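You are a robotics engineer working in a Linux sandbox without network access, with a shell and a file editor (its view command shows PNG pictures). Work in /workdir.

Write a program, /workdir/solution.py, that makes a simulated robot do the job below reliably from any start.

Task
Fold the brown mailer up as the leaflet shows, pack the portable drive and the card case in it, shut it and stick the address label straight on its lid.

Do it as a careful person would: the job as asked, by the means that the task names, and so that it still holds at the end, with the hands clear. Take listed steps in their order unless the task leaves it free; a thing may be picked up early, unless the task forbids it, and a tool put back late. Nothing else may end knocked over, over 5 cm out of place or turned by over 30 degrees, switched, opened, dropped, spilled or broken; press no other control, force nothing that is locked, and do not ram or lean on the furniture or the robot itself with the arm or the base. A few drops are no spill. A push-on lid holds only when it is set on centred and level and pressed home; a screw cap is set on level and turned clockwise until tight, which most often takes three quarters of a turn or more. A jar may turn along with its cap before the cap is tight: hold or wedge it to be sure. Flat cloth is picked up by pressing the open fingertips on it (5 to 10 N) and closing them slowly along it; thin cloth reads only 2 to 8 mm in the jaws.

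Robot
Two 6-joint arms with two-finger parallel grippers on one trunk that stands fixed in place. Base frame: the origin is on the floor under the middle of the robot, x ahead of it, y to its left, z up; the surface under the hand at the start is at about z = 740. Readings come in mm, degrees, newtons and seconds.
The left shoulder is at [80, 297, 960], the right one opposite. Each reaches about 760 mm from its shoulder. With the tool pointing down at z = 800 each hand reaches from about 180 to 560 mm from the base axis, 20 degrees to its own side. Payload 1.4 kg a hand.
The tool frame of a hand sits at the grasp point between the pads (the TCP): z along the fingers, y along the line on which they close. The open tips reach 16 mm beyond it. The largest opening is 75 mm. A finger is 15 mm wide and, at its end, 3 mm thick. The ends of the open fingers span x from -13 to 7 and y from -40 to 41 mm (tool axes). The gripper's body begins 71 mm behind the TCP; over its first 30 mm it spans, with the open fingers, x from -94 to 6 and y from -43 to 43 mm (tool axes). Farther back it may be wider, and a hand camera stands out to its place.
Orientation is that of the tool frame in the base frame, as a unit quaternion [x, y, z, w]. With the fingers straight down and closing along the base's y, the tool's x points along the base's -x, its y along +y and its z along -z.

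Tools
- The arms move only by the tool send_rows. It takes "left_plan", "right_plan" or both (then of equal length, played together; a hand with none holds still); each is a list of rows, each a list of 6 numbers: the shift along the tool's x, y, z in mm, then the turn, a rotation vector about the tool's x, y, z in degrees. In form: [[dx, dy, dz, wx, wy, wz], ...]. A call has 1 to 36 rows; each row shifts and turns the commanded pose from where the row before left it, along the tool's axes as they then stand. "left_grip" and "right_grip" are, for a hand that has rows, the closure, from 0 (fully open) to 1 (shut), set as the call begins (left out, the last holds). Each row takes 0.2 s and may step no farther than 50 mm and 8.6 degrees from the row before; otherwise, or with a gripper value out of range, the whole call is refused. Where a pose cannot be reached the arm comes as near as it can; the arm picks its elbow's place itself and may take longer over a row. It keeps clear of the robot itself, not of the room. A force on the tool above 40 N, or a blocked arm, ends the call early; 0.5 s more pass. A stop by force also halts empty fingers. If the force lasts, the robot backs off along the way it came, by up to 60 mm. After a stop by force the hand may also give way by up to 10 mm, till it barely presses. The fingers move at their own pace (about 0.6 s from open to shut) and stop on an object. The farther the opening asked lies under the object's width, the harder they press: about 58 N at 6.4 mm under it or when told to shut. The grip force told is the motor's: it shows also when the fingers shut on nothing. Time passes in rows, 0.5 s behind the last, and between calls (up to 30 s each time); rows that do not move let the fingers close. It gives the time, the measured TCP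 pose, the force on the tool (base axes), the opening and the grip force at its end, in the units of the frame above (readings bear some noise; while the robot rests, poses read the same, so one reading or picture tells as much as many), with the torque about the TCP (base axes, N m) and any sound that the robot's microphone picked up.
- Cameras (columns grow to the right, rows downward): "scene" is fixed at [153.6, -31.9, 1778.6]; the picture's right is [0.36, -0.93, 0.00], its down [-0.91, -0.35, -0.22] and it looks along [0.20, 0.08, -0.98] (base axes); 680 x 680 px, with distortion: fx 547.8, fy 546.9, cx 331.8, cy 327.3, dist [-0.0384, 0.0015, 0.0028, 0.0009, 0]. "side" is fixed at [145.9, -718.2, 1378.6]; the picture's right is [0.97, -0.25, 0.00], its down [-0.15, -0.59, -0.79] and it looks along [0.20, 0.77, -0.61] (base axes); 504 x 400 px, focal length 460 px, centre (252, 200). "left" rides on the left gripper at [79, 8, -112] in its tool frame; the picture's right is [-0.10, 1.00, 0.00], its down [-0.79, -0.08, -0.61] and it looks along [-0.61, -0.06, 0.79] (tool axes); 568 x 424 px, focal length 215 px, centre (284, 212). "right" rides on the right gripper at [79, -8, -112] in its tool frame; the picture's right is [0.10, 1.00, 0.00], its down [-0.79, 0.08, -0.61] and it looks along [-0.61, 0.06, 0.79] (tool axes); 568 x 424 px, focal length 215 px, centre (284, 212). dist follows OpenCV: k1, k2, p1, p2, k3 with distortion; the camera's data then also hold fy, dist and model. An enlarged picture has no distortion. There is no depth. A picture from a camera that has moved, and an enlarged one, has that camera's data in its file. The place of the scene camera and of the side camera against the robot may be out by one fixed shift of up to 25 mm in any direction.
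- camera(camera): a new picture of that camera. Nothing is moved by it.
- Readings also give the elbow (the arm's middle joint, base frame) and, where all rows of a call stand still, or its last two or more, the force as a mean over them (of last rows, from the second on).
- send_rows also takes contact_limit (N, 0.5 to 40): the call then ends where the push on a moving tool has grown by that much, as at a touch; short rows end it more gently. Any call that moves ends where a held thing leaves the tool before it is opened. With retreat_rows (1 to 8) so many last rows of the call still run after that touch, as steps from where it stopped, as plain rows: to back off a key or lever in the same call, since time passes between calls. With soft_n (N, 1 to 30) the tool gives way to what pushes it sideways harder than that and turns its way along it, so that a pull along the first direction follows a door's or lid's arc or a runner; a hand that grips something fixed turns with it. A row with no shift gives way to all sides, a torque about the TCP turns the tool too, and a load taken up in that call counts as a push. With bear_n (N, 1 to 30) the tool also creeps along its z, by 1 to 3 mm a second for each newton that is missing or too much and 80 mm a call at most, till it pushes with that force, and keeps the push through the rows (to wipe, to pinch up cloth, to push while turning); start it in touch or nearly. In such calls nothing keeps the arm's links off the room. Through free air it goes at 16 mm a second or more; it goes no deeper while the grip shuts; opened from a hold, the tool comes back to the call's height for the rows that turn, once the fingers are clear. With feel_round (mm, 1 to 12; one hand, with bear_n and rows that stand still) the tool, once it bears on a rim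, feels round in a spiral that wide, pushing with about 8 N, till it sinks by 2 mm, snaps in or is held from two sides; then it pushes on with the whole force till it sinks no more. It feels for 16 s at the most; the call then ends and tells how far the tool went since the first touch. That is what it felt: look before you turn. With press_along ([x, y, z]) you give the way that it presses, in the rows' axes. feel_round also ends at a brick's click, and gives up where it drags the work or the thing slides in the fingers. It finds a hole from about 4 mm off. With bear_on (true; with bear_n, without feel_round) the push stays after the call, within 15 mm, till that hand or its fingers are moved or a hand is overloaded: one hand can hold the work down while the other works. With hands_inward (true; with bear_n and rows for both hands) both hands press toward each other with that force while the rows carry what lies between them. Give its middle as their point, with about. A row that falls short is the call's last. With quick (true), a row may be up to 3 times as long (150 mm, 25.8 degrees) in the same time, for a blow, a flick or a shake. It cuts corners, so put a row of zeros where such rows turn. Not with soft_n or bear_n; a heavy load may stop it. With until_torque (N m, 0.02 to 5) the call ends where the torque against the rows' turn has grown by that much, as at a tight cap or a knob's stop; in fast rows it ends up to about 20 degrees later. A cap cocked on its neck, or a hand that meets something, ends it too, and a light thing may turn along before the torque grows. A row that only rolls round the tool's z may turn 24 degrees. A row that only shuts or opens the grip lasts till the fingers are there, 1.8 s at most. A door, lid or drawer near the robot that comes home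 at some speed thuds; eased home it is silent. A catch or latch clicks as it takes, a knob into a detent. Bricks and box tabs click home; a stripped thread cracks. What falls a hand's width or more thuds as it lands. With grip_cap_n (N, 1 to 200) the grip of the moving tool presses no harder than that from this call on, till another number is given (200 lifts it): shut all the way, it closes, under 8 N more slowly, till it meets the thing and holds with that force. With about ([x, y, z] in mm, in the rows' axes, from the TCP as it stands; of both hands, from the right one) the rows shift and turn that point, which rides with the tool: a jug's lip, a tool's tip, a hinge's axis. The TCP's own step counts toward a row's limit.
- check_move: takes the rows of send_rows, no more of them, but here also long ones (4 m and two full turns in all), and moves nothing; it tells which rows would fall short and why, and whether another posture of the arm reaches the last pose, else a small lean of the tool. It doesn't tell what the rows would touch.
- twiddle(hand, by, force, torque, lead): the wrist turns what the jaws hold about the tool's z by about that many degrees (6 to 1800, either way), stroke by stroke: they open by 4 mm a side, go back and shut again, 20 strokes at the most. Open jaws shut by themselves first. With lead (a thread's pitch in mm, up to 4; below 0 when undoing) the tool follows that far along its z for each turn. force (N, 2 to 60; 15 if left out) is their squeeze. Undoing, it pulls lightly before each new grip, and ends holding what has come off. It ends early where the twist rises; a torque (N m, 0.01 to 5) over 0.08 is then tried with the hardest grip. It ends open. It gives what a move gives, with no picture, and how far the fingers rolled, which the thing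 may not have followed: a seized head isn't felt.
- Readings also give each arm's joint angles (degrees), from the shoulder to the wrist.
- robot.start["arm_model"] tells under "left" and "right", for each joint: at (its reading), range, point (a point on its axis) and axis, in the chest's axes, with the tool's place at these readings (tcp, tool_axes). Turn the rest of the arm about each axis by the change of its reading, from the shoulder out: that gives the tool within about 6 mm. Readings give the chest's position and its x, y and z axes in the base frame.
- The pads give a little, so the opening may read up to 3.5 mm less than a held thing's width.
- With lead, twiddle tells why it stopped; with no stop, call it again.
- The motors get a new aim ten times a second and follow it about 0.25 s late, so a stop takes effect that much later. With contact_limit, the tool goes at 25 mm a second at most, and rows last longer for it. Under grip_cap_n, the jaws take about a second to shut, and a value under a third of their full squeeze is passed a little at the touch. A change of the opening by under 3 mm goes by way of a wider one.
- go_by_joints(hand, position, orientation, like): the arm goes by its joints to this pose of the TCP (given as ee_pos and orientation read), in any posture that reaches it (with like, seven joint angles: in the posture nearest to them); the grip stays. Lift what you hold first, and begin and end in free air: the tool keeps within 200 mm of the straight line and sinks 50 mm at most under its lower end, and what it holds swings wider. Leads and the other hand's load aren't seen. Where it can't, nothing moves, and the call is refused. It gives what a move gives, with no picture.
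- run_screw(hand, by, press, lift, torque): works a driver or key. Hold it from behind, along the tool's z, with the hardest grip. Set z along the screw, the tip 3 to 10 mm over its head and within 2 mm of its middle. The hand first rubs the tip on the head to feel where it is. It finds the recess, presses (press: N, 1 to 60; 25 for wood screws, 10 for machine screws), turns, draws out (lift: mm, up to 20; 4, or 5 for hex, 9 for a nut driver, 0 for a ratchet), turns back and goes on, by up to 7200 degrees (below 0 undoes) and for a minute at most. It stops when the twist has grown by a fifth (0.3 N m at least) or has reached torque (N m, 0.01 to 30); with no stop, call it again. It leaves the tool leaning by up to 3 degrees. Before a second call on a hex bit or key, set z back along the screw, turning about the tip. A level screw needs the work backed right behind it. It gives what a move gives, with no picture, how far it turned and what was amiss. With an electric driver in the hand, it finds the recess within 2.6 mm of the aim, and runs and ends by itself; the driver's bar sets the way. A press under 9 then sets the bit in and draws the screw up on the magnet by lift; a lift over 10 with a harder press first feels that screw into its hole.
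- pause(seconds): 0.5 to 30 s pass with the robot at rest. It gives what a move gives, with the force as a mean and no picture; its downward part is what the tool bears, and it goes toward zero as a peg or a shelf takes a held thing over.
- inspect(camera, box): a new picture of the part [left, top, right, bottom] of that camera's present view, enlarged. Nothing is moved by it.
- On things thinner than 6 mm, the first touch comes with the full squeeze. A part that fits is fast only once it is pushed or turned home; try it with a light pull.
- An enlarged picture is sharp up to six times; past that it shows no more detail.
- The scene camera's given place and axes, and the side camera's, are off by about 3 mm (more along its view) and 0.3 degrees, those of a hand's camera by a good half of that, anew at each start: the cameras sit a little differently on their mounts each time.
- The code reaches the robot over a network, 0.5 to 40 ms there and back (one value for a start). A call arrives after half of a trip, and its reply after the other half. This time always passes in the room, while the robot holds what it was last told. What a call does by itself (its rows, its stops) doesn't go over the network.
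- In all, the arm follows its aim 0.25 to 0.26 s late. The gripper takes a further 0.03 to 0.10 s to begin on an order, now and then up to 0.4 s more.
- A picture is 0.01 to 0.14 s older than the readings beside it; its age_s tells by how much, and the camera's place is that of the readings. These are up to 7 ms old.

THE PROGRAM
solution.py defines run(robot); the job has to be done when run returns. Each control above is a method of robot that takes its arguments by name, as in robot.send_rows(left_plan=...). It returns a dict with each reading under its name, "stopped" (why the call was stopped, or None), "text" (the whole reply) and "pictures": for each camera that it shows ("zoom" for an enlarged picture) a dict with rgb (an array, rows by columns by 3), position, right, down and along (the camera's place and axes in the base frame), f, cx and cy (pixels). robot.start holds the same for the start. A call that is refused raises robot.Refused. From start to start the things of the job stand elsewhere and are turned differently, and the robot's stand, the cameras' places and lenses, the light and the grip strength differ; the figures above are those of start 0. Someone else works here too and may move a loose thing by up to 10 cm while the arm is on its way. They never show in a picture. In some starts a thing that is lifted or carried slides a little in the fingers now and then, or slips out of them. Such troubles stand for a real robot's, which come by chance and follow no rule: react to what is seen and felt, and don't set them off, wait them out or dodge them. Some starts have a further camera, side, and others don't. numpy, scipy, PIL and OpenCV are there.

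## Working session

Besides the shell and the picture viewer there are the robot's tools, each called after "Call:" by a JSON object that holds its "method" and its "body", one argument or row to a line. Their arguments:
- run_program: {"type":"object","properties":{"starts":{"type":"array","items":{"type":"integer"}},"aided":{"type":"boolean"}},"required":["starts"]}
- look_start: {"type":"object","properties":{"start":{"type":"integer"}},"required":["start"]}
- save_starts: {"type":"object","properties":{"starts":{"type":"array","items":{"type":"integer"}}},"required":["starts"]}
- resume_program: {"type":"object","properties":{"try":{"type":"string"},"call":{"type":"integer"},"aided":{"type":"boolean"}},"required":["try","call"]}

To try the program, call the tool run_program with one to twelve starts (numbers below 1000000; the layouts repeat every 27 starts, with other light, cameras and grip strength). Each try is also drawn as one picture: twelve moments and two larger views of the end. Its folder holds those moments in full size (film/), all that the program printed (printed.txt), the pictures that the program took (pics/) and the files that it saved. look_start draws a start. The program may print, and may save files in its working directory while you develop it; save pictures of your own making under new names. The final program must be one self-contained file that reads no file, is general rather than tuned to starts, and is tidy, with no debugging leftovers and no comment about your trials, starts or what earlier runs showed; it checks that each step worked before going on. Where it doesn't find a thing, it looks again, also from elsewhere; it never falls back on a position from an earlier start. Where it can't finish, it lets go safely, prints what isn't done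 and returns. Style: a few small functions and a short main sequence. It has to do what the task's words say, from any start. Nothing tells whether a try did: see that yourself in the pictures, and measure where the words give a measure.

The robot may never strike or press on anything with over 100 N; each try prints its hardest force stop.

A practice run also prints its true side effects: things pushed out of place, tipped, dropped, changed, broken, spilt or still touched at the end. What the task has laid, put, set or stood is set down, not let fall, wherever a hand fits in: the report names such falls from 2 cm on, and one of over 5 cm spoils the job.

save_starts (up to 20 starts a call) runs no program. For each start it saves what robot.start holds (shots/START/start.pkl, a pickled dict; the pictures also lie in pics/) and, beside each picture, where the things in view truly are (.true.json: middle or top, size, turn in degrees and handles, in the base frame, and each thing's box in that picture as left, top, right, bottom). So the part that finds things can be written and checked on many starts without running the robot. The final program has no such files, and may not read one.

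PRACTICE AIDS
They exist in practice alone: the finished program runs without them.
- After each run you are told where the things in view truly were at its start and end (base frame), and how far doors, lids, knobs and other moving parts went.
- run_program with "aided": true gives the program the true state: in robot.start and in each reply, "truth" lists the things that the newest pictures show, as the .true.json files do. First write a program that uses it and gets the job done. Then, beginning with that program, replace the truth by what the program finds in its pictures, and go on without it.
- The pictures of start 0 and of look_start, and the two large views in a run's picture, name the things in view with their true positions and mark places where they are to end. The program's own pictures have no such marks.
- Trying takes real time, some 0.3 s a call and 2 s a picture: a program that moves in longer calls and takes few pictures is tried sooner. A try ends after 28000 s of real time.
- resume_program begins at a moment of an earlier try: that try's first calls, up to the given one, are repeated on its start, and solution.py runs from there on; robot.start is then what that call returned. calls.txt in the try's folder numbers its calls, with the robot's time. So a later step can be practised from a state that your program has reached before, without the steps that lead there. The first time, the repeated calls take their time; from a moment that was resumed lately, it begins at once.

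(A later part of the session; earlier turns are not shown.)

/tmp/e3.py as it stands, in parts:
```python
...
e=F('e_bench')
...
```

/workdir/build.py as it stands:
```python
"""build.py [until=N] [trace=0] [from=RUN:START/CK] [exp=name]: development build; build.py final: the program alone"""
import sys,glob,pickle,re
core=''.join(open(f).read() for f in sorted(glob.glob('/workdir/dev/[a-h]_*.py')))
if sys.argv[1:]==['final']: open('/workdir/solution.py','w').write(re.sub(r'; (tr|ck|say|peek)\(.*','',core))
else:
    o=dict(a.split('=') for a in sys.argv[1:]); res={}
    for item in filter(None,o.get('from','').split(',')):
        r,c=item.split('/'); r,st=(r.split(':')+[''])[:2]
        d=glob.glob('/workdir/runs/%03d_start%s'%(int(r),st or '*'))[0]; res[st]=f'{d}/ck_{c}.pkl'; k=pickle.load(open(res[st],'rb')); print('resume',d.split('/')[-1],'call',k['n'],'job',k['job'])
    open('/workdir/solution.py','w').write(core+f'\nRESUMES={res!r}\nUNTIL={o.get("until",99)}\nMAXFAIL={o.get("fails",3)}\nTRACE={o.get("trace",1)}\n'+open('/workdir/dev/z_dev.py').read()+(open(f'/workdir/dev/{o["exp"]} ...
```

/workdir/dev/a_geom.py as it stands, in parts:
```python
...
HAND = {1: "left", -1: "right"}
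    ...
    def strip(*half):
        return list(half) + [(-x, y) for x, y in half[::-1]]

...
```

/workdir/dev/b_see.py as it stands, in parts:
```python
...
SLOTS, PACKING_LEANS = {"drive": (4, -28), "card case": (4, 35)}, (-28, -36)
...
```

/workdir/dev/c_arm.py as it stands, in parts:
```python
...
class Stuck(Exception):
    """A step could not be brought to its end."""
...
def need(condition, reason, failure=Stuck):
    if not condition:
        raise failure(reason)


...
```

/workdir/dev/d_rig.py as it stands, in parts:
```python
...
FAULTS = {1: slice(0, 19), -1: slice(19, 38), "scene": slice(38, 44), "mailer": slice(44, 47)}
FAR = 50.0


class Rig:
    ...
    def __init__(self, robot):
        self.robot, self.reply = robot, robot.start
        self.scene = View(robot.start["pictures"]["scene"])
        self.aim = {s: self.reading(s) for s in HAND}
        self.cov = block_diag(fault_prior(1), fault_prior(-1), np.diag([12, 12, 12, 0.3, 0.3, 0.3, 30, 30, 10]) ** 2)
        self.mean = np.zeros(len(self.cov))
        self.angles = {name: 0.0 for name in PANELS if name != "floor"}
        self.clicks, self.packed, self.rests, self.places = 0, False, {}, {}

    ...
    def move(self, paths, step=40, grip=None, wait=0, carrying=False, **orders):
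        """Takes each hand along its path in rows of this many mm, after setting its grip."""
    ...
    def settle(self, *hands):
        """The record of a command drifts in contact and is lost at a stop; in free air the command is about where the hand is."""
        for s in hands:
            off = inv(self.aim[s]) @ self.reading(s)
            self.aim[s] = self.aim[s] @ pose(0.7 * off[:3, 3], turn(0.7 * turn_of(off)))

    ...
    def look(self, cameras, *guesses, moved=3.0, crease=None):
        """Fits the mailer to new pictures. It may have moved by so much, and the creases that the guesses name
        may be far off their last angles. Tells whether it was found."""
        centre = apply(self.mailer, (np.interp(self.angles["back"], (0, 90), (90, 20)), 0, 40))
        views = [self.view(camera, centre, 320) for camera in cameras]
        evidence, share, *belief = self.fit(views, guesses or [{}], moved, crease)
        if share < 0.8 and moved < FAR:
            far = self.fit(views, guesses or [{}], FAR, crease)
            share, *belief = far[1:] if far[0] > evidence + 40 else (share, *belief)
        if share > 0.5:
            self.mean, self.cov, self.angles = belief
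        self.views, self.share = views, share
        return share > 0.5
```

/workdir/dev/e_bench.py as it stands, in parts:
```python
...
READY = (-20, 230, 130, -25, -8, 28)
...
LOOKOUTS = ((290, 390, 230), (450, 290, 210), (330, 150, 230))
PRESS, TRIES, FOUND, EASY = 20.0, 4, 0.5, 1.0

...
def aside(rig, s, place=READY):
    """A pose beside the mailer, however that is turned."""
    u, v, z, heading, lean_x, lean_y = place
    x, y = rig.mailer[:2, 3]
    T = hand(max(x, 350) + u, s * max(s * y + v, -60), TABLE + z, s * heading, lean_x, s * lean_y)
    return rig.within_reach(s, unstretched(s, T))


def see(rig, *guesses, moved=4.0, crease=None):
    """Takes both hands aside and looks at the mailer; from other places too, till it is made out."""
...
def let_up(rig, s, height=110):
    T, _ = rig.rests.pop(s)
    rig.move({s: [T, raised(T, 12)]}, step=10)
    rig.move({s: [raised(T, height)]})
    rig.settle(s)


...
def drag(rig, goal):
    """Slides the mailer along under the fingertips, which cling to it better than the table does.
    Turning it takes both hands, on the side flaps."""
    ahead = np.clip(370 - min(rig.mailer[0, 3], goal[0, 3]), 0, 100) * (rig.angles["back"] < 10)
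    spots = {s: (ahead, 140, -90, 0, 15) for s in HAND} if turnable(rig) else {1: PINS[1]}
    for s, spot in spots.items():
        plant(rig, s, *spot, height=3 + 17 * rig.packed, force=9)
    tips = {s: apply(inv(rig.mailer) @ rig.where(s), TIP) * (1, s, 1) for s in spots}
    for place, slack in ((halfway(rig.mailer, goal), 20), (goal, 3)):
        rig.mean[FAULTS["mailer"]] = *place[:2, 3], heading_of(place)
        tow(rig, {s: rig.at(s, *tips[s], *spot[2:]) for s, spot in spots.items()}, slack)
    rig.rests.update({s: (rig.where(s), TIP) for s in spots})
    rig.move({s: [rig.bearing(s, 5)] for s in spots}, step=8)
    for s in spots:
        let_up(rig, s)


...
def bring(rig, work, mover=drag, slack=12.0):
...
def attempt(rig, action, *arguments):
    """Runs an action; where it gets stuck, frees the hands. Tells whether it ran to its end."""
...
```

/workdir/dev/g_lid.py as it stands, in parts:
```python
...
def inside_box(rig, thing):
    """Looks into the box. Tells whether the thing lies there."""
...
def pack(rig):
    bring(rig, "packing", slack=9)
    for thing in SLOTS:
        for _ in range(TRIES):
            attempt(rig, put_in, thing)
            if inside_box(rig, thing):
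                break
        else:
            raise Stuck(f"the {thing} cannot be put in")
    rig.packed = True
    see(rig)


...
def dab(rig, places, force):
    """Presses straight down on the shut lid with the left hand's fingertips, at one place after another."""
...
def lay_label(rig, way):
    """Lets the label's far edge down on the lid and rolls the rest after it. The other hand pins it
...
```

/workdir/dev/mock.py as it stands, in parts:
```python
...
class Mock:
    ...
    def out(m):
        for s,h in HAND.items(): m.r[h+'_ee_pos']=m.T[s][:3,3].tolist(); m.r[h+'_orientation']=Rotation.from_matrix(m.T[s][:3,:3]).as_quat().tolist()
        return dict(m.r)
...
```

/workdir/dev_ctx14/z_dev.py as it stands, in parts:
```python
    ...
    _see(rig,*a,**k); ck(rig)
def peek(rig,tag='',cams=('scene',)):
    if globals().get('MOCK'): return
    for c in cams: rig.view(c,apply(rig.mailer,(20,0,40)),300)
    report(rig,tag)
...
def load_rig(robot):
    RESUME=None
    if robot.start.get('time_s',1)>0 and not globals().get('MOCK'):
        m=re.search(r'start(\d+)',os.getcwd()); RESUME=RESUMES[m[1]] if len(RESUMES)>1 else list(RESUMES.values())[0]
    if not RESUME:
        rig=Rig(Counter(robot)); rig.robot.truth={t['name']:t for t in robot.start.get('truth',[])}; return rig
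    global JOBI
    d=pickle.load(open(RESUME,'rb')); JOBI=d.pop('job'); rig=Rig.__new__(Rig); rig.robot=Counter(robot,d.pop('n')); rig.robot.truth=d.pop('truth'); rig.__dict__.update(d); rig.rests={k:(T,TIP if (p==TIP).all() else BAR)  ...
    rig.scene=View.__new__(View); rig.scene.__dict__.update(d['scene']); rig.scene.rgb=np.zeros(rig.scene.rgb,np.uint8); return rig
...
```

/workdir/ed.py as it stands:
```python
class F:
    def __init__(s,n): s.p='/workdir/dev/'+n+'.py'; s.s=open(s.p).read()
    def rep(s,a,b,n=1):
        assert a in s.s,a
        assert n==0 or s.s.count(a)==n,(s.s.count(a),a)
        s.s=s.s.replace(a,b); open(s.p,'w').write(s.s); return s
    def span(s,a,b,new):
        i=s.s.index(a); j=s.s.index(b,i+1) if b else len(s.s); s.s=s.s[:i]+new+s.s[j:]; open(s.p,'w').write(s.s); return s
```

```bash
cd /workdir; cp -r dev dev_ctx15; cat > /tmp/e.py <<'EOF'
from ed import F
F('d_rig').rep("""        if share > 0.5:
            self.mean, self.cov, self.angles = belief
        self.views, self.share = views, share
        return share > 0.5""","""        found = share > FOUND; keep(self, views, share)
        if found:
            self.mean, self.cov, self.angles = belief
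        return found""").rep("FAR = 50.0\n","FAR, FOUND = 50.0, 0.5\n").rep("self.clicks, self.packed, self.rests, self.places = 0, False, {}, {}","self.clicks, self.packed, self.rests, self.places = 0, set(), {}, {}")
F('e_bench').rep("PRESS, TRIES, FOUND, EASY = 20.0, 4, 0.5, 1.0","PRESS, TRIES, EASY = 20.0, 4, 1.0").rep("height=3 + 17 * rig.packed","height=20 if rig.packed else 3")
F('g_lid').rep("""    bring(rig, "packing", slack=9)
    for thing in SLOTS:
        for _ in range(TRIES):
            attempt(rig, put_in, thing)
            if inside_box(rig, thing):
                break
        else:
            raise Stuck(f"the {thing} cannot be put in")
    rig.packed = True
    see(rig)
""","""    bring(rig, "packing", slack=9)
    for thing, _ in product(SLOTS, range(TRIES + 2)):
        if thing not in rig.packed:
            attempt(rig, put_in, thing)
            if inside_box(rig, thing):
                rig.packed.add(thing)
    need(rig.packed == set(SLOTS), "not everything can be put in", Beaten)
    see(rig)
""")
F('z_dev').rep("def peek(rig,","def keep(rig,views,share): rig.views,rig.share=views,share\ndef peek(rig,").rep("rig.__dict__.update(d); rig.rests","rig.__dict__.update(d); rig.packed=rig.packed if isinstance(rig.packed,set) else set(SLOTS) if rig.packed else set(); rig.rests")
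EOF
python3 -c "import sys; sys.path.insert(0,'.'); exec(open('/tmp/e.py').read())"; sed -i 's/(tr|ck|say|peek)/(tr|ck|say|peek|keep)/' build.py; cat dev/mock.py; cat mk.sh lg.sh; grep -n "packed" dev/[a-h]_*.py dev/mock.py dev/dry.py
```

```text
"""mock.py starts...: kinematic dry run of solution.py: catches python errors, joint limits and near misses"""
import sys,pickle,numpy as np,os,copy
from scipy.spatial import cKDTree
src=open('/workdir/solution.py').read(); G={}; os.makedirs('/tmp/mock',exist_ok=True); os.chdir('/tmp/mock'); exec(compile(src,'solution.py','exec'),G); globals().update({k:v for k,v in G.items() if not k.startswith('__') and k!='print'})
exec(open('/workdir/dev/util.py').read())
d=open('/workdir/dev/design.py').read(); exec(d[d.index('from scipy.spatial import ConvexHull'):d.index('def clearance')]); NH={}
VERB=os.environ.get('V','')
def cloud(s,T,w):
    P=apply(T,hand_cloud(s,int(round(w/15))*15)[::4]); NH[s]=len(P)
    return np.vstack([P,link_cloud(s,T)[::3]])
def boxdist(P,T,lo,hi): Q=apply(inv(T),P); return np.linalg.norm(np.maximum(np.maximum(Q-hi,lo-Q),0),axis=1).min()
class Mock:
    class Refused(Exception): pass
    def __init__(m,START):
        m.start=pickle.load(open(f'/workdir/shots/{START}/start.pkl','rb')); m.B,seen=shot_truth(START); m.start['truth']=list(seen.values())
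        m.places={k:vec(*seen[n]['centre'][:2],seen[n]['yaw']+o) for k,n,o in (('drive','portable drive',0),('card case','card case',0),('label','address label',90))}
        m.places['leaflet']=vec(*find_leaflet(View(m.start['pictures']['scene']))[1]); m.places['mailer']=vec(*m.B[:2,3],heading_of(m.B))
        m.r=dict(m.start); m.r['text']=''; m.r.pop('pictures',None); m.t=0; m.near={}
        m.T={s:pose(m.r[h+'_ee_pos'],Rotation.from_quat(m.r[h+'_orientation']).as_matrix()) for s,h in HAND.items()}; m.n=0
    def out(m):
        for s,h in HAND.items(): m.r[h+'_ee_pos']=m.T[s][:3,3].tolist(); m.r[h+'_orientation']=Rotation.from_matrix(m.T[s][:3,:3]).as_quat().tolist()
        return dict(m.r)
    def send_rows(m,**k):
        n=max(len(v) for a,v in k.items() if a.endswith('plan')); assert n<=36; m.t+=n*.2+.5; m.n+=1; worst={}
        names=[f.name for f in traceback.extract_stack() if f.filename=='solution.py']
        for i in range(n):
            for s,h in HAND.items():
                if h+'_grip' in k: m.r[h+'_grip_width']=75*(1-k[h+'_grip'])
                if k.get('grip_cap_n')==30 and h=='left': m.r[h+'_grip_width']=THINGS[m.thing][0][1]
                if h+'_plan' in k:
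                    r=np.array(k[h+'_plan'][i]); m.check(r,names)
                    m.T[s]=m.T[s]@pose(r[:3],turn(r[3:]))
            if i%2 and i<n-1: continue
            C={s:cloud(s,m.T[s],m.r[HAND[s]+'_grip_width']) for s in HAND}
            d={'hands':cKDTree(C[1]).query(C[-1],distance_upper_bound=30)[0].min()}
            for s in HAND:
                if HAND[s]+'_plan' not in k: continue
                c=HAND[s][0]; P=C[s][:NH[s]]; d['slab'+c]=np.linalg.norm(np.maximum(np.c_[P[:,0]-150,abs(P[:,1])-400,P[:,2]-897],0),axis=1).min(); d['room'+c]=joint_room(s,[m.T[s]])[0]*4+4
                if 'E' in VERB and i==n-1: d['elbow'+c]=joints_for(s,m.T[s][None])[0][2]-58
                far=np.linalg.norm(P-m.T[s][:3,3],axis=1)>60; d['table'+c]=P[far,2].min()-740
                if 'take_label' not in names or i==0: d['feeder'+c]=boxdist(C[s],on_table(*m.places['label']),vec(-45+24*('take_label' in names),-60,0),vec(97,60,77))
                d['leaflet'+c]=boxdist(C[s],on_table(*m.places['leaflet'])@pose(R=turn(Y*14)),vec(0,-209,0),vec(5,209,315))
                if not {'carry','calibrate'}&set(names) and 'label' in m.rig.places:
                    for t in SLOTS:
                        if t in m.rig.places and np.linalg.norm(m.rig.places[t][:2]-m.rig.mailer[:2,3])>80 and t not in m.packed: z=vec(*THINGS[t][0][:2],0)/2; d[t+c]=boxdist(C[s],on_table(*m.rig.places[t]),-z,z+(0,0,18))+4
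                if 'P' in VERB and not {'carry_wing','drag','push','leave_wing','roll_side','latch_side','sweep_side'}&set(names):
                    Q=apply(inv(m.rig.mailer),np.vstack([P[np.linalg.norm(P-m.T[s][:3,3],axis=1)>35],C[s][NH[s]:]])); kk,v=min(((a,v.min()) for a,v in panel_dist(Q,m.rig.angles).items()),key=lambda kv:kv[1]); d[nm(kk)+c]=v+4
            for a,v in d.items(): worst[a]=min(worst.get(a,1e9),v)
        where='/'.join([n for n in names if n not in ('call','play','move','go','run','attempt','fold','<lambda>','reach','grip')][-2:])
        for a,v in worst.items():
            if v<(12 if VERB else 7): m.near[where,a]=min(m.near.get((where,a),99),v)
        return m.out()
    def check(m,r,names):
        if np.linalg.norm(r[:3])>50 or np.linalg.norm(r[3:])>8.6: m.near['/'.join(names[-5:-2]),'ROW']=np.linalg.norm(r[3:])
    def camera(m,camera): m.n+=1; return {'pictures':{camera:m.start['pictures'].get(camera,m.start['pictures']['scene'])},'text':''}
    def inspect(m,camera,box): m.n+=1; return {'pictures':{'zoom':m.start['pictures']['scene']},'text':''}
    def pause(m,seconds): m.t+=seconds; return dict(m.out(),text='click')
def fake_look(rig,cameras,*guesses,**k):
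    m.rig=rig; m.n+=len(cameras); m.pics+=len(cameras); rig.angles.update((guesses or [{}])[0]); rig.views=[]; return True
def fake_block(view,thing,place,spans,lift=0):
    m.thing=thing; m.pics+=1
    if lift==2.5: m.packed.add(thing)
    if spans[0]==0: return 0.,vec(*place)
    return 1.,(m.places[thing] if spans[0]>200 else vec(*place))
def init(rig,robot,_i=G['Rig'].__init__): _i(rig,robot); m.rig=rig
def wrapdrag(f):
    def drag(rig,goal):
        a=rig.mean[44:47].copy(); b=vec(*goal[:2,3],heading_of(goal)); m.drags.append(b.round().astype(int).tolist()); poses=folded(rig.angles); P=on_panels(poses,*RIM[:2])
        for t in np.linspace(0.1,1,10):
            H=halfway(rig.mailer,goal); h=vec(*H[:2,3],heading_of(H)); Q=apply(on_table(*(a+(h-a)*2*t if t<.5 else h+(b-h)*(2*t-1))),P)
            for nme,v in (('feeder',boxdist(Q,on_table(*m.places['label']),vec(-21,-60,0),vec(97,60,77))),('leaflet',boxdist(Q,on_table(*m.places['leaflet'])@pose(R=turn(Y*14)),vec(0,-209,0),vec(5,209,315))),*[(t_,boxdist(Q,on_table(*rig.places[t_]),-vec(*THINGS[t_][0][:2],0)/2,vec(*THINGS[t_][0][:2],36)/2)) for t_ in SLOTS if t_ not in m.packed]):
                if v<7: kk='blank%d@%.1f'%(len(m.drags),t),nme; m.near[kk]=min(m.near.get(kk,99),v)
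        return f(rig,goal)
    return drag
G['Rig'].__init__=init; G['Rig'].touch=lambda rig,s,T,*a,**k:(rig.move({s:[T]}),T)[1]; G['Rig'].look=fake_look; G['Rig'].view=lambda *a,**k:type('V',(),{'hide':lambda *a:0})(); G['MOCK']=True
G['find_block']=fake_block; G['find_blank']=lambda *a:(1,m.places['mailer']); G['find_leaflet']=lambda *a:(1,m.places['leaflet'])
G['bring'].__defaults__=(wrapdrag(G['drag']),)+G['bring'].__defaults__[1:]
for START in map(int,sys.argv[1:]):
    m=Mock(START); m.pics=0; m.packed=set(); m.drags=[]; G['JOBI']=0; G['print']=lambda *a:print('  !!',*a) if not a[0].startswith('done') else None
    parks=[]; _say=G['say']; G['say']=lambda rig,s,tag='',*more: parks.append('%s %d,%d c%d'%(s[0],*more[1][:2],more[0])) if tag=='goal' else None
    G['run'](m); print('start %d: %.0f s, %d calls, %d pics'%(START,m.t,m.n,m.pics),parks,m.drags)
    by={}
    for (w,a),v in m.near.items(): by.setdefault(w,[]).append('%s %.0f'%(a,v))
    if by: print('   ','; '.join('%s: %s'%(w,', '.join(v)) for w,v in by.items()))
#!/bin/bash
cd /workdir; python3 dev/mock.py $(seq 0 13) > /tmp/m1.txt 2>&1 & cd /workdir; python3 dev/mock.py $(seq 14 26) > /tmp/m2.txt 2>&1; wait; cat /tmp/m1.txt /tmp/m2.txt | sed 's/ s, [0-9]* calls, [0-9]* pics//; s/stick_label\/take_label: feederr [3-7];\?//' | grep -v '^ *$' | cut -c1-${1:-420}
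#!/bin/bash
# lg.sh RUN START [from] [to]
grep -v -E "survey/calibrate|  [0-9]+ short|touched short|at edge| push [0-9]|towed [0-9r]" runs/$1_start$2/log.txt | awk -v a=${3:-0} -v b=${4:-99999} '{n=$1+0; if($1=="TXT"||$1=="F")n=$2+0; if(n>0)c=n; if(c>=a&&c<=b)print}' | cut -c1-170
dev/d_rig.py:20:        self.clicks, self.packed, self.rests, self.places = 0, set(), {}, {}
dev/e_bench.py:144:        plant(rig, s, *spot, height=20 if rig.packed else 3, force=9)
dev/e_bench.py:297:    """Moves a thing to the far left of the bench, lying as it will be packed."""
dev/g_lid.py:41:        if thing not in rig.packed:
dev/g_lid.py:44:                rig.packed.add(thing)
dev/g_lid.py:45:    need(rig.packed == set(SLOTS), "not everything can be put in", Beaten)
dev/g_lid.py:60:    """Holds the box down by what is packed in it."""
dev/mock.py:45:                        if t in m.rig.places and np.linalg.norm(m.rig.places[t][:2]-m.rig.mailer[:2,3])>80 and t not in m.packed: z=vec(*THINGS[t][0][:2],0)/2; d[t+c]=boxdist(C[s],on_table(*m.rig.places[t]),-z,z+(0,0,18))+4
dev/mock.py:62:    if lift==2.5: m.packed.add(thing)
dev/mock.py:71:            for nme,v in (('feeder',boxdist(Q,on_table(*m.places['label']),vec(-21,-60,0),vec(97,60,77))),('leaflet',boxdist(Q,on_table(*m.places['leaflet'])@pose(R=turn(Y*14)),vec(0,-209,0),vec(5,209,315))),*[(t_,boxdist(Q,on_table(*rig.places[t_]),-vec(*THINGS[t_][0][:2],0)/2,vec(*THINGS[t_][0][:2],36)/2)) for t_ in SLOTS if t_ not in m.packed]):
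dev/mock.py:79:    m=Mock(START); m.pics=0; m.packed=set(); m.drags=[]; G['JOBI']=0; G['print']=lambda *a:print('  !!',*a) if not a[0].startswith('done') else None
```

```bash
cd /workdir; cat > /tmp/e.py <<'EOF'
from ed import F
F('e_bench').rep('''def see(rig, *guesses, moved=4.0, crease=None):
    """Takes both hands aside and looks at the mailer; from other places too, till it is made out."""
    for place in (READY, (-70, 190, 190, 0, -10, 25), (0, 270, 200, -70, -10, 30)):
        rig.move({s: [aside(rig, s, place)] for s in HAND})
        rig.settle(*HAND)
        if rig.look([1, -1, "scene"], *guesses, moved=moved, crease=crease):
            return
''','''def step_aside(rig, place):
    rig.move({s: [aside(rig, s, place)] for s in HAND})
    rig.settle(*HAND)


def see(rig, *guesses, moved=4.0, crease=None):
    """Takes both hands aside and looks at the mailer; from other places too, till it is made out."""
    for place in (READY, (-70, 190, 190, 0, -10, 25), (0, 270, 200, -70, -10, 30)):
        if attempt(rig, step_aside, place) and rig.look([1, -1, "scene"], *guesses, moved=moved, crease=crease):
            return
''')
F('g_lid').rep('''    let_up(rig, 1, 20)
    dab(rig, [(x, -20) for x in (28, 39, 17, 6, -6, -17, -28, -39)], 9)
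    let_up(rig, 1, 60)
''','''    let_up(rig, 1, 20)
''').rep('''    while the jaws slide off, and then presses it on strip by strip."""''','''    while the jaws slide off."""''').rep('''    lay_label(rig, way)
    see(rig)
''','''    attempt(rig, lay_label, way)


def press_label(rig):
    dab(rig, [(x, -20) for x in (28, 39, 17, 6, -6, -17, -28, -39)], 9)
    let_up(rig, 1, 60)
    see(rig)
''').rep('''"the label does not lie straight on the lid")''','''"the label does not lie straight on the lid", Beaten)''').rep('''"the label cannot be taken from its feeder")''','''"the label cannot be taken from its feeder", Beaten)''')
F('h_main').rep('''("shutting the lid", shut), ("sticking the label on", stick_label))''','''("shutting the lid", shut),
       ("laying the label on the lid", stick_label), ("pressing the label on", press_label))''').rep('''            step(rig)
        except (Stuck, Beaten) as reason:''','''            need(any(attempt(rig, step) for _ in range(TRIES)), "a step gets stuck again and again", Beaten)
        except Beaten as reason:''')
F('z_dev').rep("        try: step(rig)\n","        try: need(any(attempt(rig,step) for _ in range(TRIES)),'step stuck',Beaten)\n")
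EOF
python3 -c "import sys; sys.path.insert(0,'.'); exec(open('/tmp/e.py').read())"; python3 build.py fails=8; time ./mk.sh 300 | head -70
```

```text
start 0: 1059 ['d 570,345 c25', 'c 560,275 c22', 'c 560,275 c22'] [[307, -25, 0], [408, 40, 0], [400, 170, 0], [408, 40, 0], [370, -25, 0]]
start 1: 1024 ['d 570,370 c19'] [[385, -30, 0], [408, -25, 0], [400, 78, 0], [408, -25, 0], [370, -25, 0]]
start 2: 1027 ['d 570,413 c25'] [[385, 31, 0], [408, 47, 0], [400, 180, 0], [408, 47, 0], [370, -25, 0]]
    put_in/carry: slabl 6; 
start 3: 1035 ['d 570,276 c25', 'c 560,206 c22'] [[385, -100, 0], [408, -25, 0], [400, 33, 0], [408, -25, 0], [370, -25, 0]]
start 4: 1037 ['c 560,338 c25', 'd 570,268 c22'] [[367, -42, 0], [408, -24, 0], [400, 110, 0], [408, -24, 0], [370, -25, 0]]
    blank1@0.1: leaflet 0; blank1@0.2: leaflet 1; blank1@0.3: leaflet 3; blank1@0.4: leaflet 6; 
start 5: 1043 ['c 560,292 c23', 'd 570,222 c22'] [[328, -100, 0], [408, -25, 0], [400, 21, 0], [408, -25, 0], [370, -25, 0]]
start 6: 1039 ['c 560,339 c25', 'd 570,269 c22'] [[310, -51, 0], [408, -25, 0], [400, 80, 0], [408, -25, 0], [370, -25, 0]]
start 7: 1050 ['c 560,343 c23', 'd 570,273 c22'] [[283, -57, 0], [390, -25, 0], [390, 49, 0], [390, -25, 0], [370, -25, 0], [357, -25, 0]]
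start 8: 1041 ['c 560,342 c25', 'd 570,272 c22'] [[385, -48, 0], [408, -25, 0], [400, 33, 0], [408, -25, 0], [370, -25, 0]]
start 9: 1029 ['d 570,408 c25'] [[385, 26, 0], [408, 30, 0], [400, 160, 0], [408, 30, 0], [370, -25, 0]]
start 10: 1035 ['c 560,338 c25', 'd 560,278 c12'] [[385, -25, 0], [408, -25, 0], [400, 57, 0], [408, -25, 0], [370, -25, 0]]
start 11: 1005 ['d 570,342 c25', 'c 560,272 c22'] [[385, -48, 0], [408, -25, 0], [370, -25, 0]]
    blank1@0.1: leaflet 1; blank1@0.2: leaflet 5; 
start 12: 1010 ['c 560,307 c23', 'd 570,237 c22'] [[388, -93, 0], [408, -25, 0], [370, -25, 0]]
start 13: 1038 ['d 570,288 c25', 'c 560,218 c22'] [[376, -100, 0], [408, -25, 0], [400, 12, 0], [408, -25, 0], [370, -25, 0]]
start 14: 1007 ['c 560,307 c20', 'd 610,237 c22'] [[427, -93, 0], [408, -25, 0], [370, -25, 0]]
start 15: 1018 ['d 570,345 c25', 'c 560,275 c22'] [[408, -25, 0], [400, 77, 0], [408, -25, 0], [370, -25, 0]]
start 16: 1042 ['d 590,399 c20', 'c 560,329 c22'] [[385, -3, 0], [408, 54, 0], [400, 184, 0], [408, 54, 0], [370, -25, 0]]
start 17: 1038 ['c 560,304 c23', 'd 570,234 c22'] [[367, -96, 0], [408, -25, 0], [400, 22, 0], [408, -25, 0], [370, -25, 0]]
    blank1@0.1: leaflet 0; blank1@0.2: leaflet 0; blank1@0.3: leaflet 2; blank1@0.4: leaflet 5; 
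start 18: 1043 ['d 570,339 c25', 'c 560,269 c22'] [[328, -51, 0], [408, 34, 0], [400, 164, 0], [408, 34, 0], [370, -25, 0]]
    blank1@0.1: feeder 3; 
start 19: 1038 ['d 570,337 c25', 'c 560,267 c22'] [[370, -33, 0], [408, -8, 0], [400, 122, 0], [408, -8, 0], [370, -25, 0]]
start 20: 1025 ['d 560,418 c13'] [[433, -25, 0], [408, -25, 0], [400, 70, 0], [408, -25, 0], [370, -25, 0]]
start 21: 1029 ['d 670,327 c24'] [[385, -63, 0], [408, -25, 0], [400, 74, 0], [408, -25, 0], [370, -25, 0]]
    put_in/carry: slabl 6; 
start 22: 1019 ['c 560,316 c23', 'd 570,246 c22', 'd 570,246 c22'] [[322, -84, 0], [408, -25, 0], [370, -25, 0]]
    blank1@0.4: leaflet 6; blank1@0.5: leaflet 6; blank1@0.6: leaflet 6; blank1@0.7: leaflet 6; 
start 23: 1039 ['c 560,286 c23', 'd 570,216 c20'] [[379, -85, 0], [408, -25, 0], [400, 41, 0], [408, -25, 0], [370, -25, 0]]
start 24: 1014 ['c 560,280 c23', 'd 570,210 c22'] [[292, -100, 0], [399, -25, 0], [370, -25, 0]]
start 25: 1040 ['c 560,301 c23', 'd 570,231 c22'] [[331, -99, 0], [408, -25, 0], [400, 0, 0], [408, -25, 0], [370, -25, 0]]
start 26: 1046 ['c 560,310 c23', 'd 570,240 c22'] [[325, -90, 0], [408, -25, 0], [400, 48, 0], [408, -25, 0], [370, -25, 0]]
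real	1m36.500s
user	2m52.894s
sys	0m1.479s
```

Call:
{"method": "run_program", "body": {
  "starts": [59,63,64,67,69,72,77,80,55,56,78,65],
  "aided": true
}}

```text
start 59: the program ran to its end; ended at 1401 s after 925 calls; force stops 0; side effects: none; picture: runs/088_start59/film.png
truly, at the start (base frame, mm): brown mailer middle [281.0, -129.0, 741.0], turned -89.0 degrees; portable drive middle [320.0, 276.0, 749.0], turned -84.0 degrees; brown mailer inside top [285.0, -129.0, 743.0], turned -89.0 degrees; card case middle [411.0, 79.0, 748.0], turned 82.0 degrees; address label middle [379.0, -441.0, 815.0], turned -84.0 degrees; brown mailer left wall top middle [279.0, 36.0, 741.0], turned to 0.0 degrees (shut 90.0, open 0.0); brown mailer left inner wall middle [278.0, 70.0, 741.0], turned to 0.0 degrees (shut 90.0, open 0.0); brown mailer left outer wall middle [279.0, 1.0, 741.0], turned to 0.0 degrees (shut 90.0, open 0.0); brown mailer left front ear middle [187.0, -8.0, 741.0], turned to -0.0 degrees (shut 90.0, open 0.0); brown mailer left back ear middle [371.0, -5.0, 741.0], turned to 0.0 degrees (shut 90.0, open 0.0); brown mailer right outer wall middle [283.0, -259.0, 741.0], turned to 0.0 degrees (shut 90.0, open 0.0); brown mailer front wall middle [188.0, -130.0, 741.0], turned to 0.0 degrees (shut 90.0, open 0.0); brown mailer right wall top middle [283.0, -294.0, 741.0], turned to 0.0 degrees (shut 90.0, open 0.0); brown mailer right front ear middle [191.0, -253.0, 741.0], turned to -0.0 degrees (shut 90.0, open 0.0); brown mailer back wall middle [374.0, -128.0, 741.0], turned to -0.0 degrees (shut 90.0, open 0.0); brown mailer right back ear middle [374.0, -250.0, 741.0], turned to 0.0 degrees (shut 90.0, open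 0.0)
truly, at the end (base frame, mm): brown mailer middle [494.0, -24.0, 741.0], turned -78.0 degrees; portable drive middle [507.0, -47.0, 752.0], turned 13.0 degrees; brown mailer inside top [498.0, -24.0, 743.0], turned -78.0 degrees; card case middle [491.0, 9.0, 751.0], turned -169.0 degrees; address label middle [500.0, -43.0, 804.0], turned -80.0 degrees; brown mailer right wall top middle [513.0, -118.0, 805.0], turned to 82.5 degrees (shut 90.0, open 0.0); brown mailer left wall top middle [474.0, 69.0, 805.0], turned to 86.5 degrees (shut 90.0, open 0.0); brown mailer right front ear middle [477.0, -125.0, 774.0], turned to 89.5 degrees (shut 90.0, open 0.0); brown mailer right outer wall middle [514.0, -121.0, 773.0], turned to 89.6 degrees (shut 90.0, open 0.0); brown mailer left outer wall middle [473.0, 72.0, 773.0], turned to 89.6 degrees (shut 90.0, open 0.0); brown mailer right inner wall middle [512.0, -114.0, 774.0], turned to 96.8 degrees (shut 90.0, open 0.0); brown mailer left back ear middle [507.0, 76.0, 771.0], turned to 89.6 degrees (shut 90.0, open 0.0); brown mailer left inner wall middle [475.0, 65.0, 774.0], turned to 92.9 degrees (shut 90.0, open 0.0); brown mailer right lid wing middle [511.0, -105.0, 779.0], turned to 100.9 degrees (shut 90.0, open 0.0); brown mailer left lid wing middle [477.0, 56.0, 779.0], turned to 100.8 degrees (shut 90.0, open 0.0); brown mailer left front ear middle [438.0, 61.0, 774.0], turned to 89.5 degrees (shut 90.0, open 0.0)
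truly, parts that move: brown mailer left wall top turns from 90 (shut) to 0 (open) degrees: 0 at the start, -0.4 to 89.4 on the way, 86.5 at the end; brown mailer left inner wall turns from 90 (shut) to 0 (open) degrees: 0 at the start, -0.1 to 111.5 on the way, 92.9 at the end; brown mailer left outer wall turns from 90 (shut) to 0 (open) degrees: 0 at the start, -0.1 to 90.4 on the way, 89.6 at the end; brown mailer left front ear turns from 90 (shut) to 0 (open) degrees: -0 at the start, -22.5 to 136.5 on the way, 89.5 at the end; brown mailer left back ear turns from 90 (shut) to 0 (open) degrees: 0 at the start, -19.9 to 136.2 on the way, 89.6 at the end; brown mailer right outer wall turns from 90 (shut) to 0 (open) degrees: 0 at the start, -2.9 to 90.6 on the way, 89.6 at the end; brown mailer front wall turns from 90 (shut) to 0 (open) degrees: 0 at the start, 0 to 144.4 on the way, 84.2 at the end; brown mailer right wall top turns from 90 (shut) to 0 (open) degrees: 0 at the start, -0.2 to 84.8 on the way, 82.5 at the end
done: calls 925 t=1401 real 1491 cpu 58

start 63: the program ran to its end; ended at 1519 s after 1031 calls; force stops 0; side effects: none; picture: runs/088_start63/film.png
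truly, at the start (base frame, mm): brown mailer middle [392.0, 158.0, 741.0], turned -116.0 degrees; portable drive middle [354.0, 428.0, 749.0], turned -162.0 degrees; brown mailer inside top [396.0, 157.0, 743.0], turned -116.0 degrees; card case middle [674.0, 297.0, 748.0], turned -25.0 degrees; address label middle [420.0, -326.0, 815.0], turned -66.0 degrees; brown mailer right inner wall middle [306.0, -21.0, 741.0], turned to 0.0 degrees (shut 90.0, open 0.0); brown mailer right wall top middle [321.0, 10.0, 741.0], turned to 0.0 degrees (shut 90.0, open 0.0); brown mailer right outer wall middle [336.0, 41.0, 741.0], turned to 0.0 degrees (shut 90.0, open 0.0); brown mailer right front ear middle [257.0, 88.0, 741.0], turned to -0.0 degrees (shut 90.0, open 0.0); brown mailer right back ear middle [422.0, 8.0, 741.0], turned to 0.0 degrees (shut 90.0, open 0.0); brown mailer left front ear middle [363.0, 308.0, 741.0], turned to -0.0 degrees (shut 90.0, open 0.0); brown mailer front wall middle [309.0, 199.0, 741.0], turned to 0.0 degrees (shut 90.0, open 0.0); brown mailer right lid wing middle [512.0, -22.0, 741.0], turned to 0.0 degrees (shut 90.0, open 0.0); brown mailer left outer wall middle [449.0, 275.0, 741.0], turned to 0.0 degrees (shut 90.0, open 0.0); brown mailer left wall top middle [464.0, 307.0, 741.0], turned to 0.0 degrees (shut 90.0, open 0.0); brown mailer back wall middle [476.0, 118.0, 741.0], turned to -0.0 degrees (shut 90.0, open 0.0)
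truly, at the end (base frame, mm): brown mailer middle [490.0, -26.0, 741.0], turned -79.0 degrees; portable drive middle [499.0, -49.0, 752.0], turned -167.0 degrees; brown mailer inside top [494.0, -25.0, 743.0], turned -79.0 degrees; card case middle [485.0, 10.0, 751.0], turned 7.0 degrees; address label middle [498.0, -44.0, 805.0], turned -80.0 degrees; label feeder middle [455.0, -310.0, 777.0], turned -66.0 degrees; brown mailer right wall top middle [509.0, -119.0, 805.0], turned to 78.1 degrees (shut 90.0, open 0.0); brown mailer left wall top middle [472.0, 68.0, 805.0], turned to 83.2 degrees (shut 90.0, open 0.0); brown mailer right front ear middle [472.0, -126.0, 774.0], turned to 89.5 degrees (shut 90.0, open 0.0); brown mailer right outer wall middle [509.0, -122.0, 773.0], turned to 89.7 degrees (shut 90.0, open 0.0); brown mailer left outer wall middle [471.0, 71.0, 773.0], turned to 89.6 degrees (shut 90.0, open 0.0); brown mailer right inner wall middle [508.0, -115.0, 775.0], turned to 101.1 degrees (shut 90.0, open 0.0); brown mailer left back ear middle [504.0, 74.0, 771.0], turned to 89.6 degrees (shut 90.0, open 0.0); brown mailer left inner wall middle [472.0, 64.0, 774.0], turned to 96.1 degrees (shut 90.0, open 0.0); brown mailer right lid wing middle [506.0, -107.0, 779.0], turned to 101.2 degrees (shut 90.0, open 0.0); brown mailer left lid wing middle [474.0, 55.0, 779.0], turned to 101.1 degrees (shut 90.0, open 0.0)
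truly, parts that move: brown mailer right inner wall turns from 90 (shut) to 0 (open) degrees: 0 at the start, -10.6 to 123.4 on the way, 101.1 at the end; brown mailer right wall top turns from 90 (shut) to 0 (open) degrees: 0 at the start, -3 to 80.9 on the way, 78.1 at the end; brown mailer right outer wall turns from 90 (shut) to 0 (open) degrees: 0 at the start, -4.4 to 94.7 on the way, 89.7 at the end; brown mailer right front ear turns from 90 (shut) to 0 (open) degrees: -0 at the start, -22.5 to 139.3 on the way, 89.5 at the end; brown mailer right back ear turns from 90 (shut) to 0 (open) degrees: 0 at the start, -13.5 to 133 on the way, 89.6 at the end; brown mailer left front ear turns from 90 (shut) to 0 (open) degrees: -0 at the start, -22.5 to 138.1 on the way, 89.5 at the end; brown mailer front wall turns from 90 (shut) to 0 (open) degrees: 0 at the start, 0 to 144.4 on the way, 84.1 at the end; brown mailer right lid wing turns from 90 (shut) to 0 (open) degrees: 0 at the start, 0 to 169.2 on the way, 101.2 at the end
Backing off, as an inner wall jams on the ears.
Backing off, as an inner wall jams on the ears.
done: calls 1031 t=1518 real 1594 cpu 67

start 64: the program ran to its end; ended at 1992 s after 1246 calls; force stops 1, the hardest at 40 N; side effects: none; picture: runs/088_start64/film.png
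truly, at the start (base frame, mm): brown mailer middle [397.0, -44.0, 741.0], turned -90.0 degrees; portable drive middle [362.0, 283.0, 749.0], turned -15.0 degrees; brown mailer inside top [401.0, -44.0, 743.0], turned -90.0 degrees; card case middle [584.0, 210.0, 748.0], turned 147.0 degrees; address label middle [527.0, -394.0, 815.0], turned -88.0 degrees; brown mailer left front ear middle [306.0, 79.0, 741.0], turned to -0.0 degrees (shut 90.0, open 0.0); brown mailer right front ear middle [304.0, -166.0, 741.0], turned to -0.0 degrees (shut 90.0, open 0.0); brown mailer front wall middle [304.0, -44.0, 741.0], turned to 0.0 degrees (shut 90.0, open 0.0); brown mailer left wall top middle [397.0, 121.0, 741.0], turned to 0.0 degrees (shut 90.0, open 0.0); brown mailer left outer wall middle [397.0, 86.0, 741.0], turned to 0.0 degrees (shut 90.0, open 0.0); brown mailer left inner wall middle [398.0, 155.0, 741.0], turned to 0.0 degrees (shut 90.0, open 0.0); brown mailer right outer wall middle [396.0, -174.0, 741.0], turned to 0.0 degrees (shut 90.0, open 0.0); brown mailer right wall top middle [396.0, -209.0, 741.0], turned to 0.0 degrees (shut 90.0, open 0.0); brown mailer right inner wall middle [395.0, -243.0, 741.0], turned to 0.0 degrees (shut 90.0, open 0.0); brown mailer left back ear middle [489.0, 78.0, 741.0], turned to 0.0 degrees (shut 90.0, open 0.0); brown mailer right back ear middle [488.0, -167.0, 741.0], turned to 0.0 degrees (shut 90.0, open 0.0)
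truly, at the end (base frame, mm): brown mailer middle [393.0, -27.0, 741.0], turned -93.0 degrees; portable drive middle [562.0, 274.0, 749.0], turned 0.0 degrees; brown mailer inside top [397.0, -27.0, 743.0], turned -93.0 degrees; card case middle [566.0, 344.0, 748.0], turned 179.0 degrees; address label middle [527.0, -394.0, 815.0], turned -88.0 degrees; brown mailer left inner wall middle [401.0, 152.0, 775.0], turned to 63.4 degrees (shut 90.0, open 0.0); brown mailer right lid wing middle [448.0, -140.0, 865.0], turned to 0.1 degrees (shut 90.0, open 0.0); brown mailer left lid wing middle [459.0, 80.0, 865.0], turned to -2.6 degrees (shut 90.0, open 0.0); brown mailer left wall top middle [401.0, 137.0, 746.0], turned to 0.9 degrees (shut 90.0, open 0.0); brown mailer right wall top middle [389.0, -122.0, 805.0], turned to 76.2 degrees (shut 90.0, open 0.0); brown mailer left front ear middle [363.0, 79.0, 771.0], turned to 69.1 degrees (shut 90.0, open 0.0); brown mailer left outer wall middle [399.0, 103.0, 743.0], turned to 3.4 degrees (shut 90.0, open 0.0); brown mailer right outer wall middle [389.0, -125.0, 773.0], turned to 89.7 degrees (shut 90.0, open 0.0); brown mailer right inner wall middle [389.0, -118.0, 775.0], turned to 103.0 degrees (shut 90.0, open 0.0); brown mailer left back ear middle [431.0, 71.0, 771.0], turned to 79.9 degrees (shut 90.0, open 0.0); brown mailer right back ear middle [422.0, -124.0, 771.0], turned to 89.6 degrees (shut 90.0, open 0.0)
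truly, parts that move: brown mailer left front ear turns from 90 (shut) to 0 (open) degrees: -0 at the start, -20.4 to 144.9 on the way, 69.1 at the end; brown mailer right front ear turns from 90 (shut) to 0 (open) degrees: -0 at the start, -20.4 to 136.8 on the way, 89.6 at the end; brown mailer front wall turns from 90 (shut) to 0 (open) degrees: 0 at the start, 0 to 143.7 on the way, 91.2 at the end; brown mailer left wall top turns from 90 (shut) to 0 (open) degrees: 0 at the start, -1 to 13.7 on the way, 0.9 at the end; brown mailer left outer wall turns from 90 (shut) to 0 (open) degrees: 0 at the start, -0.1 to 40.9 on the way, 3.4 at the end; brown mailer left inner wall turns from 90 (shut) to 0 (open) degrees: 0 at the start, -0.1 to 111.4 on the way, 63.4 at the end; brown mailer right outer wall turns from 90 (shut) to 0 (open) degrees: 0 at the start, -4 to 90.5 on the way, 89.7 at the end; brown mailer right wall top turns from 90 (shut) to 0 (open) degrees: 0 at the start, -0.3 to 80.1 on the way, 76.2 at the end
Backing off, as an inner wall jams on the ears.
Backing off, as an inner wall's tabs do not click home.
Backing off, as an inner wall's tabs do not click home.
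Backing off, as an inner wall's tabs do not click home.
Backing off, as an inner wall's tabs do not click home.
Backing off, as an inner wall's tabs do not click home.
Not done: closing the side walls the mailer's outer crease springs back call 1246 real 2073

start 67: the program ran to its end; ended at 1433 s after 948 calls; force stops 0; side effects: none; picture: runs/088_start67/film.png
truly, at the start (base frame, mm): brown mailer middle [353.0, -158.0, 741.0], turned -96.0 degrees; portable drive middle [575.0, 100.0, 749.0], turned -40.0 degrees; brown mailer inside top [357.0, -158.0, 743.0], turned -96.0 degrees; card case middle [331.0, 190.0, 748.0], turned 18.0 degrees; address label middle [415.0, -452.0, 815.0], turned -112.0 degrees; brown mailer left front ear middle [276.0, -26.0, 741.0], turned to -0.0 degrees (shut 90.0, open 0.0); brown mailer left wall top middle [372.0, 6.0, 741.0], turned to 0.0 degrees (shut 90.0, open 0.0); brown mailer left inner wall middle [376.0, 40.0, 741.0], turned to 0.0 degrees (shut 90.0, open 0.0); brown mailer left outer wall middle [368.0, -29.0, 741.0], turned to 0.0 degrees (shut 90.0, open 0.0); brown mailer right outer wall middle [339.0, -287.0, 741.0], turned to 0.0 degrees (shut 90.0, open 0.0); brown mailer right wall top middle [335.0, -322.0, 741.0], turned to 0.0 degrees (shut 90.0, open 0.0); brown mailer right inner wall middle [331.0, -356.0, 741.0], turned to 0.0 degrees (shut 90.0, open 0.0); brown mailer right front ear middle [248.0, -269.0, 741.0], turned to -0.0 degrees (shut 90.0, open 0.0); brown mailer right back ear middle [431.0, -290.0, 741.0], turned to 0.0 degrees (shut 90.0, open 0.0); brown mailer front wall middle [261.0, -147.0, 741.0], turned to 0.0 degrees (shut 90.0, open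 0.0); brown mailer left back ear middle [458.0, -46.0, 741.0], turned to 0.0 degrees (shut 90.0, open 0.0)
truly, at the end (base frame, mm): brown mailer middle [492.0, -24.0, 741.0], turned -79.0 degrees; portable drive middle [502.0, -50.0, 752.0], turned 12.0 degrees; brown mailer inside top [496.0, -23.0, 743.0], turned -79.0 degrees; card case middle [489.0, 11.0, 751.0], turned 11.0 degrees; address label middle [501.0, -42.0, 804.0], turned -80.0 degrees; brown mailer left wall top middle [473.0, 69.0, 805.0], turned to 90.0 degrees (shut 90.0, open 0.0); brown mailer right wall top middle [511.0, -117.0, 805.0], turned to 87.3 degrees (shut 90.0, open 0.0); brown mailer right front ear middle [475.0, -124.0, 774.0], turned to 89.5 degrees (shut 90.0, open 0.0); brown mailer left outer wall middle [473.0, 73.0, 773.0], turned to 89.6 degrees (shut 90.0, open 0.0); brown mailer right outer wall middle [512.0, -120.0, 773.0], turned to 89.6 degrees (shut 90.0, open 0.0); brown mailer left back ear middle [506.0, 76.0, 771.0], turned to 89.6 degrees (shut 90.0, open 0.0); brown mailer right inner wall middle [510.0, -113.0, 774.0], turned to 92.0 degrees (shut 90.0, open 0.0); brown mailer left inner wall middle [474.0, 66.0, 773.0], turned to 89.3 degrees (shut 90.0, open 0.0); brown mailer right lid wing middle [509.0, -104.0, 779.0], turned to 102.4 degrees (shut 90.0, open 0.0); brown mailer left lid wing middle [476.0, 57.0, 779.0], turned to 100.8 degrees (shut 90.0, open 0.0); brown mailer left front ear middle [437.0, 62.0, 774.0], turned to 89.5 degrees (shut 90.0, open 0.0)
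truly, parts that move: brown mailer left front ear turns from 90 (shut) to 0 (open) degrees: -0 at the start, -25.8 to 137.9 on the way, 89.5 at the end; brown mailer left wall top turns from 90 (shut) to 0 (open) degrees: 0 at the start, -0.5 to 91.2 on the way, 90 at the end; brown mailer left inner wall turns from 90 (shut) to 0 (open) degrees: 0 at the start, -0.1 to 100.9 on the way, 89.3 at the end; brown mailer left outer wall turns from 90 (shut) to 0 (open) degrees: 0 at the start, -0.1 to 90.4 on the way, 89.6 at the end; brown mailer right outer wall turns from 90 (shut) to 0 (open) degrees: 0 at the start, -3.1 to 91.1 on the way, 89.6 at the end; brown mailer right wall top turns from 90 (shut) to 0 (open) degrees: 0 at the start, -0.2 to 89.7 on the way, 87.3 at the end; brown mailer right inner wall turns from 90 (shut) to 0 (open) degrees: 0 at the start, 0 to 115.5 on the way, 92 at the end; brown mailer right front ear turns from 90 (shut) to 0 (open) degrees: -0 at the start, -25.8 to 136.1 on the way, 89.5 at the end
done: calls 948 t=1432 real 1515 cpu 60

start 69: the program ran to its end; ended at 1770 s after 1095 calls; force stops 0; side effects: none; picture: runs/088_start69/film.png
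truly, at the start (base frame, mm): brown mailer middle [368.0, -25.0, 741.0], turned -89.0 degrees; portable drive middle [479.0, 281.0, 749.0], turned 64.0 degrees; brown mailer inside top [372.0, -25.0, 743.0], turned -89.0 degrees; card case middle [354.0, 359.0, 748.0], turned 172.0 degrees; address label middle [379.0, -401.0, 815.0], turned -73.0 degrees; brown mailer right front ear middle [278.0, -148.0, 741.0], turned to -0.0 degrees (shut 90.0, open 0.0); brown mailer right outer wall middle [369.0, -155.0, 741.0], turned to 0.0 degrees (shut 90.0, open 0.0); brown mailer front wall middle [275.0, -26.0, 741.0], turned to 0.0 degrees (shut 90.0, open 0.0); brown mailer right wall top middle [370.0, -190.0, 741.0], turned to 0.0 degrees (shut 90.0, open 0.0); brown mailer right inner wall middle [370.0, -224.0, 741.0], turned to 0.0 degrees (shut 90.0, open 0.0); brown mailer right back ear middle [461.0, -146.0, 741.0], turned to 0.0 degrees (shut 90.0, open 0.0); brown mailer back wall middle [461.0, -23.0, 741.0], turned to -0.0 degrees (shut 90.0, open 0.0); brown mailer left front ear middle [274.0, 96.0, 741.0], turned to -0.0 degrees (shut 90.0, open 0.0); brown mailer left outer wall middle [366.0, 105.0, 741.0], turned to 0.0 degrees (shut 90.0, open 0.0); brown mailer right lid wing middle [555.0, -133.0, 741.0], turned to 0.0 degrees (shut 90.0, open 0.0); brown mailer left back ear middle [458.0, 99.0, 741.0], turned to 0.0 degrees (shut 90.0, open 0.0)
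truly, at the end (base frame, mm): brown mailer middle [455.0, 151.0, 741.0], turned -119.0 degrees; portable drive middle [660.0, 332.0, 749.0], turned 9.0 degrees; brown mailer inside top [458.0, 149.0, 743.0], turned -119.0 degrees; card case middle [625.0, 248.0, 748.0], turned 161.0 degrees; address label middle [379.0, -401.0, 815.0], turned -73.0 degrees; brown mailer left front ear middle [463.0, 261.0, 779.0], turned to 79.9 degrees (shut 90.0, open 0.0); brown mailer front wall middle [392.0, 186.0, 771.0], turned to 70.0 degrees (shut 90.0, open 0.0); brown mailer right lid wing middle [502.0, -2.0, 853.0], turned to -0.7 degrees (shut 90.0, open 0.0); brown mailer right inner wall middle [389.0, 33.0, 834.0], turned to 9.2 degrees (shut 90.0, open 0.0); brown mailer left outer wall middle [518.0, 265.0, 742.0], turned to 0.0 degrees (shut 90.0, open 0.0); brown mailer left wall top middle [535.0, 295.0, 742.0], turned to 0.1 degrees (shut 90.0, open 0.0); brown mailer right wall top middle [392.0, 39.0, 801.0], turned to 8.6 degrees (shut 90.0, open 0.0); brown mailer left inner wall middle [552.0, 325.0, 742.0], turned to -0.1 degrees (shut 90.0, open 0.0); brown mailer left back ear middle [547.0, 214.0, 780.0], turned to 79.5 degrees (shut 90.0, open 0.0); brown mailer right back ear middle [451.0, 42.0, 781.0], turned to 86.1 degrees (shut 90.0, open 0.0); brown mailer right outer wall middle [400.0, 52.0, 770.0], turned to 62.5 degrees (shut 90.0, open 0.0)
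truly, parts that move: brown mailer right front ear turns from 90 (shut) to 0 (open) degrees: -0 at the start, -22.5 to 152.8 on the way, 89 at the end; brown mailer right outer wall turns from 90 (shut) to 0 (open) degrees: 0 at the start, -2.3 to 111.1 on the way, 62.5 at the end; brown mailer front wall turns from 90 (shut) to 0 (open) degrees: 0 at the start, 0 to 144.4 on the way, 70 at the end; brown mailer right wall top turns from 90 (shut) to 0 (open) degrees: 0 at the start, -2.2 to 22.4 on the way, 8.6 at the end; brown mailer right inner wall turns from 90 (shut) to 0 (open) degrees: 0 at the start, -17.9 to 66.7 on the way, 9.2 at the end; brown mailer right back ear turns from 90 (shut) to 0 (open) degrees: 0 at the start, -13.8 to 147.8 on the way, 86.1 at the end; brown mailer back wall turns from 90 (shut) to 0 (open) degrees: -0 at the start, -0.1 to 100.2 on the way, 64.5 at the end; brown mailer left front ear turns from 90 (shut) to 0 (open) degrees: -0 at the start, -22.5 to 137.3 on the way, 79.9 at the end
Backing off, as an inner wall's tabs do not click home.
Backing off, as an inner wall jams on the ears.
Backing off, as an inner wall's tabs do not click home.
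Backing off, as an inner wall's tabs do not click home.
Backing off, as an inner wall's tabs do not click home.
Backing off, as an inner wall's tabs do not click home.
Not done: closing the side walls the mailer's outer crease springs back call 1095 real 1759

start 72: the program ran to its end; ended at 1117 s after 817 calls; force stops 0; side effects: none; picture: runs/088_start72/film.png
truly, at the start (base frame, mm): brown mailer middle [282.0, -119.0, 741.0], turned -95.0 degrees; portable drive middle [401.0, 221.0, 749.0], turned 125.0 degrees; brown mailer inside top [286.0, -120.0, 743.0], turned -95.0 degrees; card case middle [289.0, 329.0, 748.0], turned 128.0 degrees; address label middle [491.0, -303.0, 815.0], turned -124.0 degrees; brown mailer left inner wall middle [297.0, 79.0, 741.0], turned to 0.0 degrees (shut 90.0, open 0.0); brown mailer left wall top middle [295.0, 45.0, 741.0], turned to 0.0 degrees (shut 90.0, open 0.0); brown mailer back wall middle [375.0, -127.0, 741.0], turned to -0.0 degrees (shut 90.0, open 0.0); brown mailer left outer wall middle [292.0, 10.0, 741.0], turned to 0.0 degrees (shut 90.0, open 0.0); brown mailer left back ear middle [383.0, -5.0, 741.0], turned to 0.0 degrees (shut 90.0, open 0.0); brown mailer front wall middle [189.0, -112.0, 741.0], turned to 0.0 degrees (shut 90.0, open 0.0); brown mailer right outer wall middle [271.0, -249.0, 741.0], turned to 0.0 degrees (shut 90.0, open 0.0); brown mailer right back ear middle [363.0, -249.0, 741.0], turned to 0.0 degrees (shut 90.0, open 0.0); brown mailer left front ear middle [200.0, 10.0, 741.0], turned to -0.0 degrees (shut 90.0, open 0.0); brown mailer lid middle [466.0, -134.0, 741.0], turned to -0.0 degrees (shut 90.0, open 0.0); brown mailer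 right wall top middle [269.0, -284.0, 741.0], turned to 0.0 degrees (shut 90.0, open 0.0)
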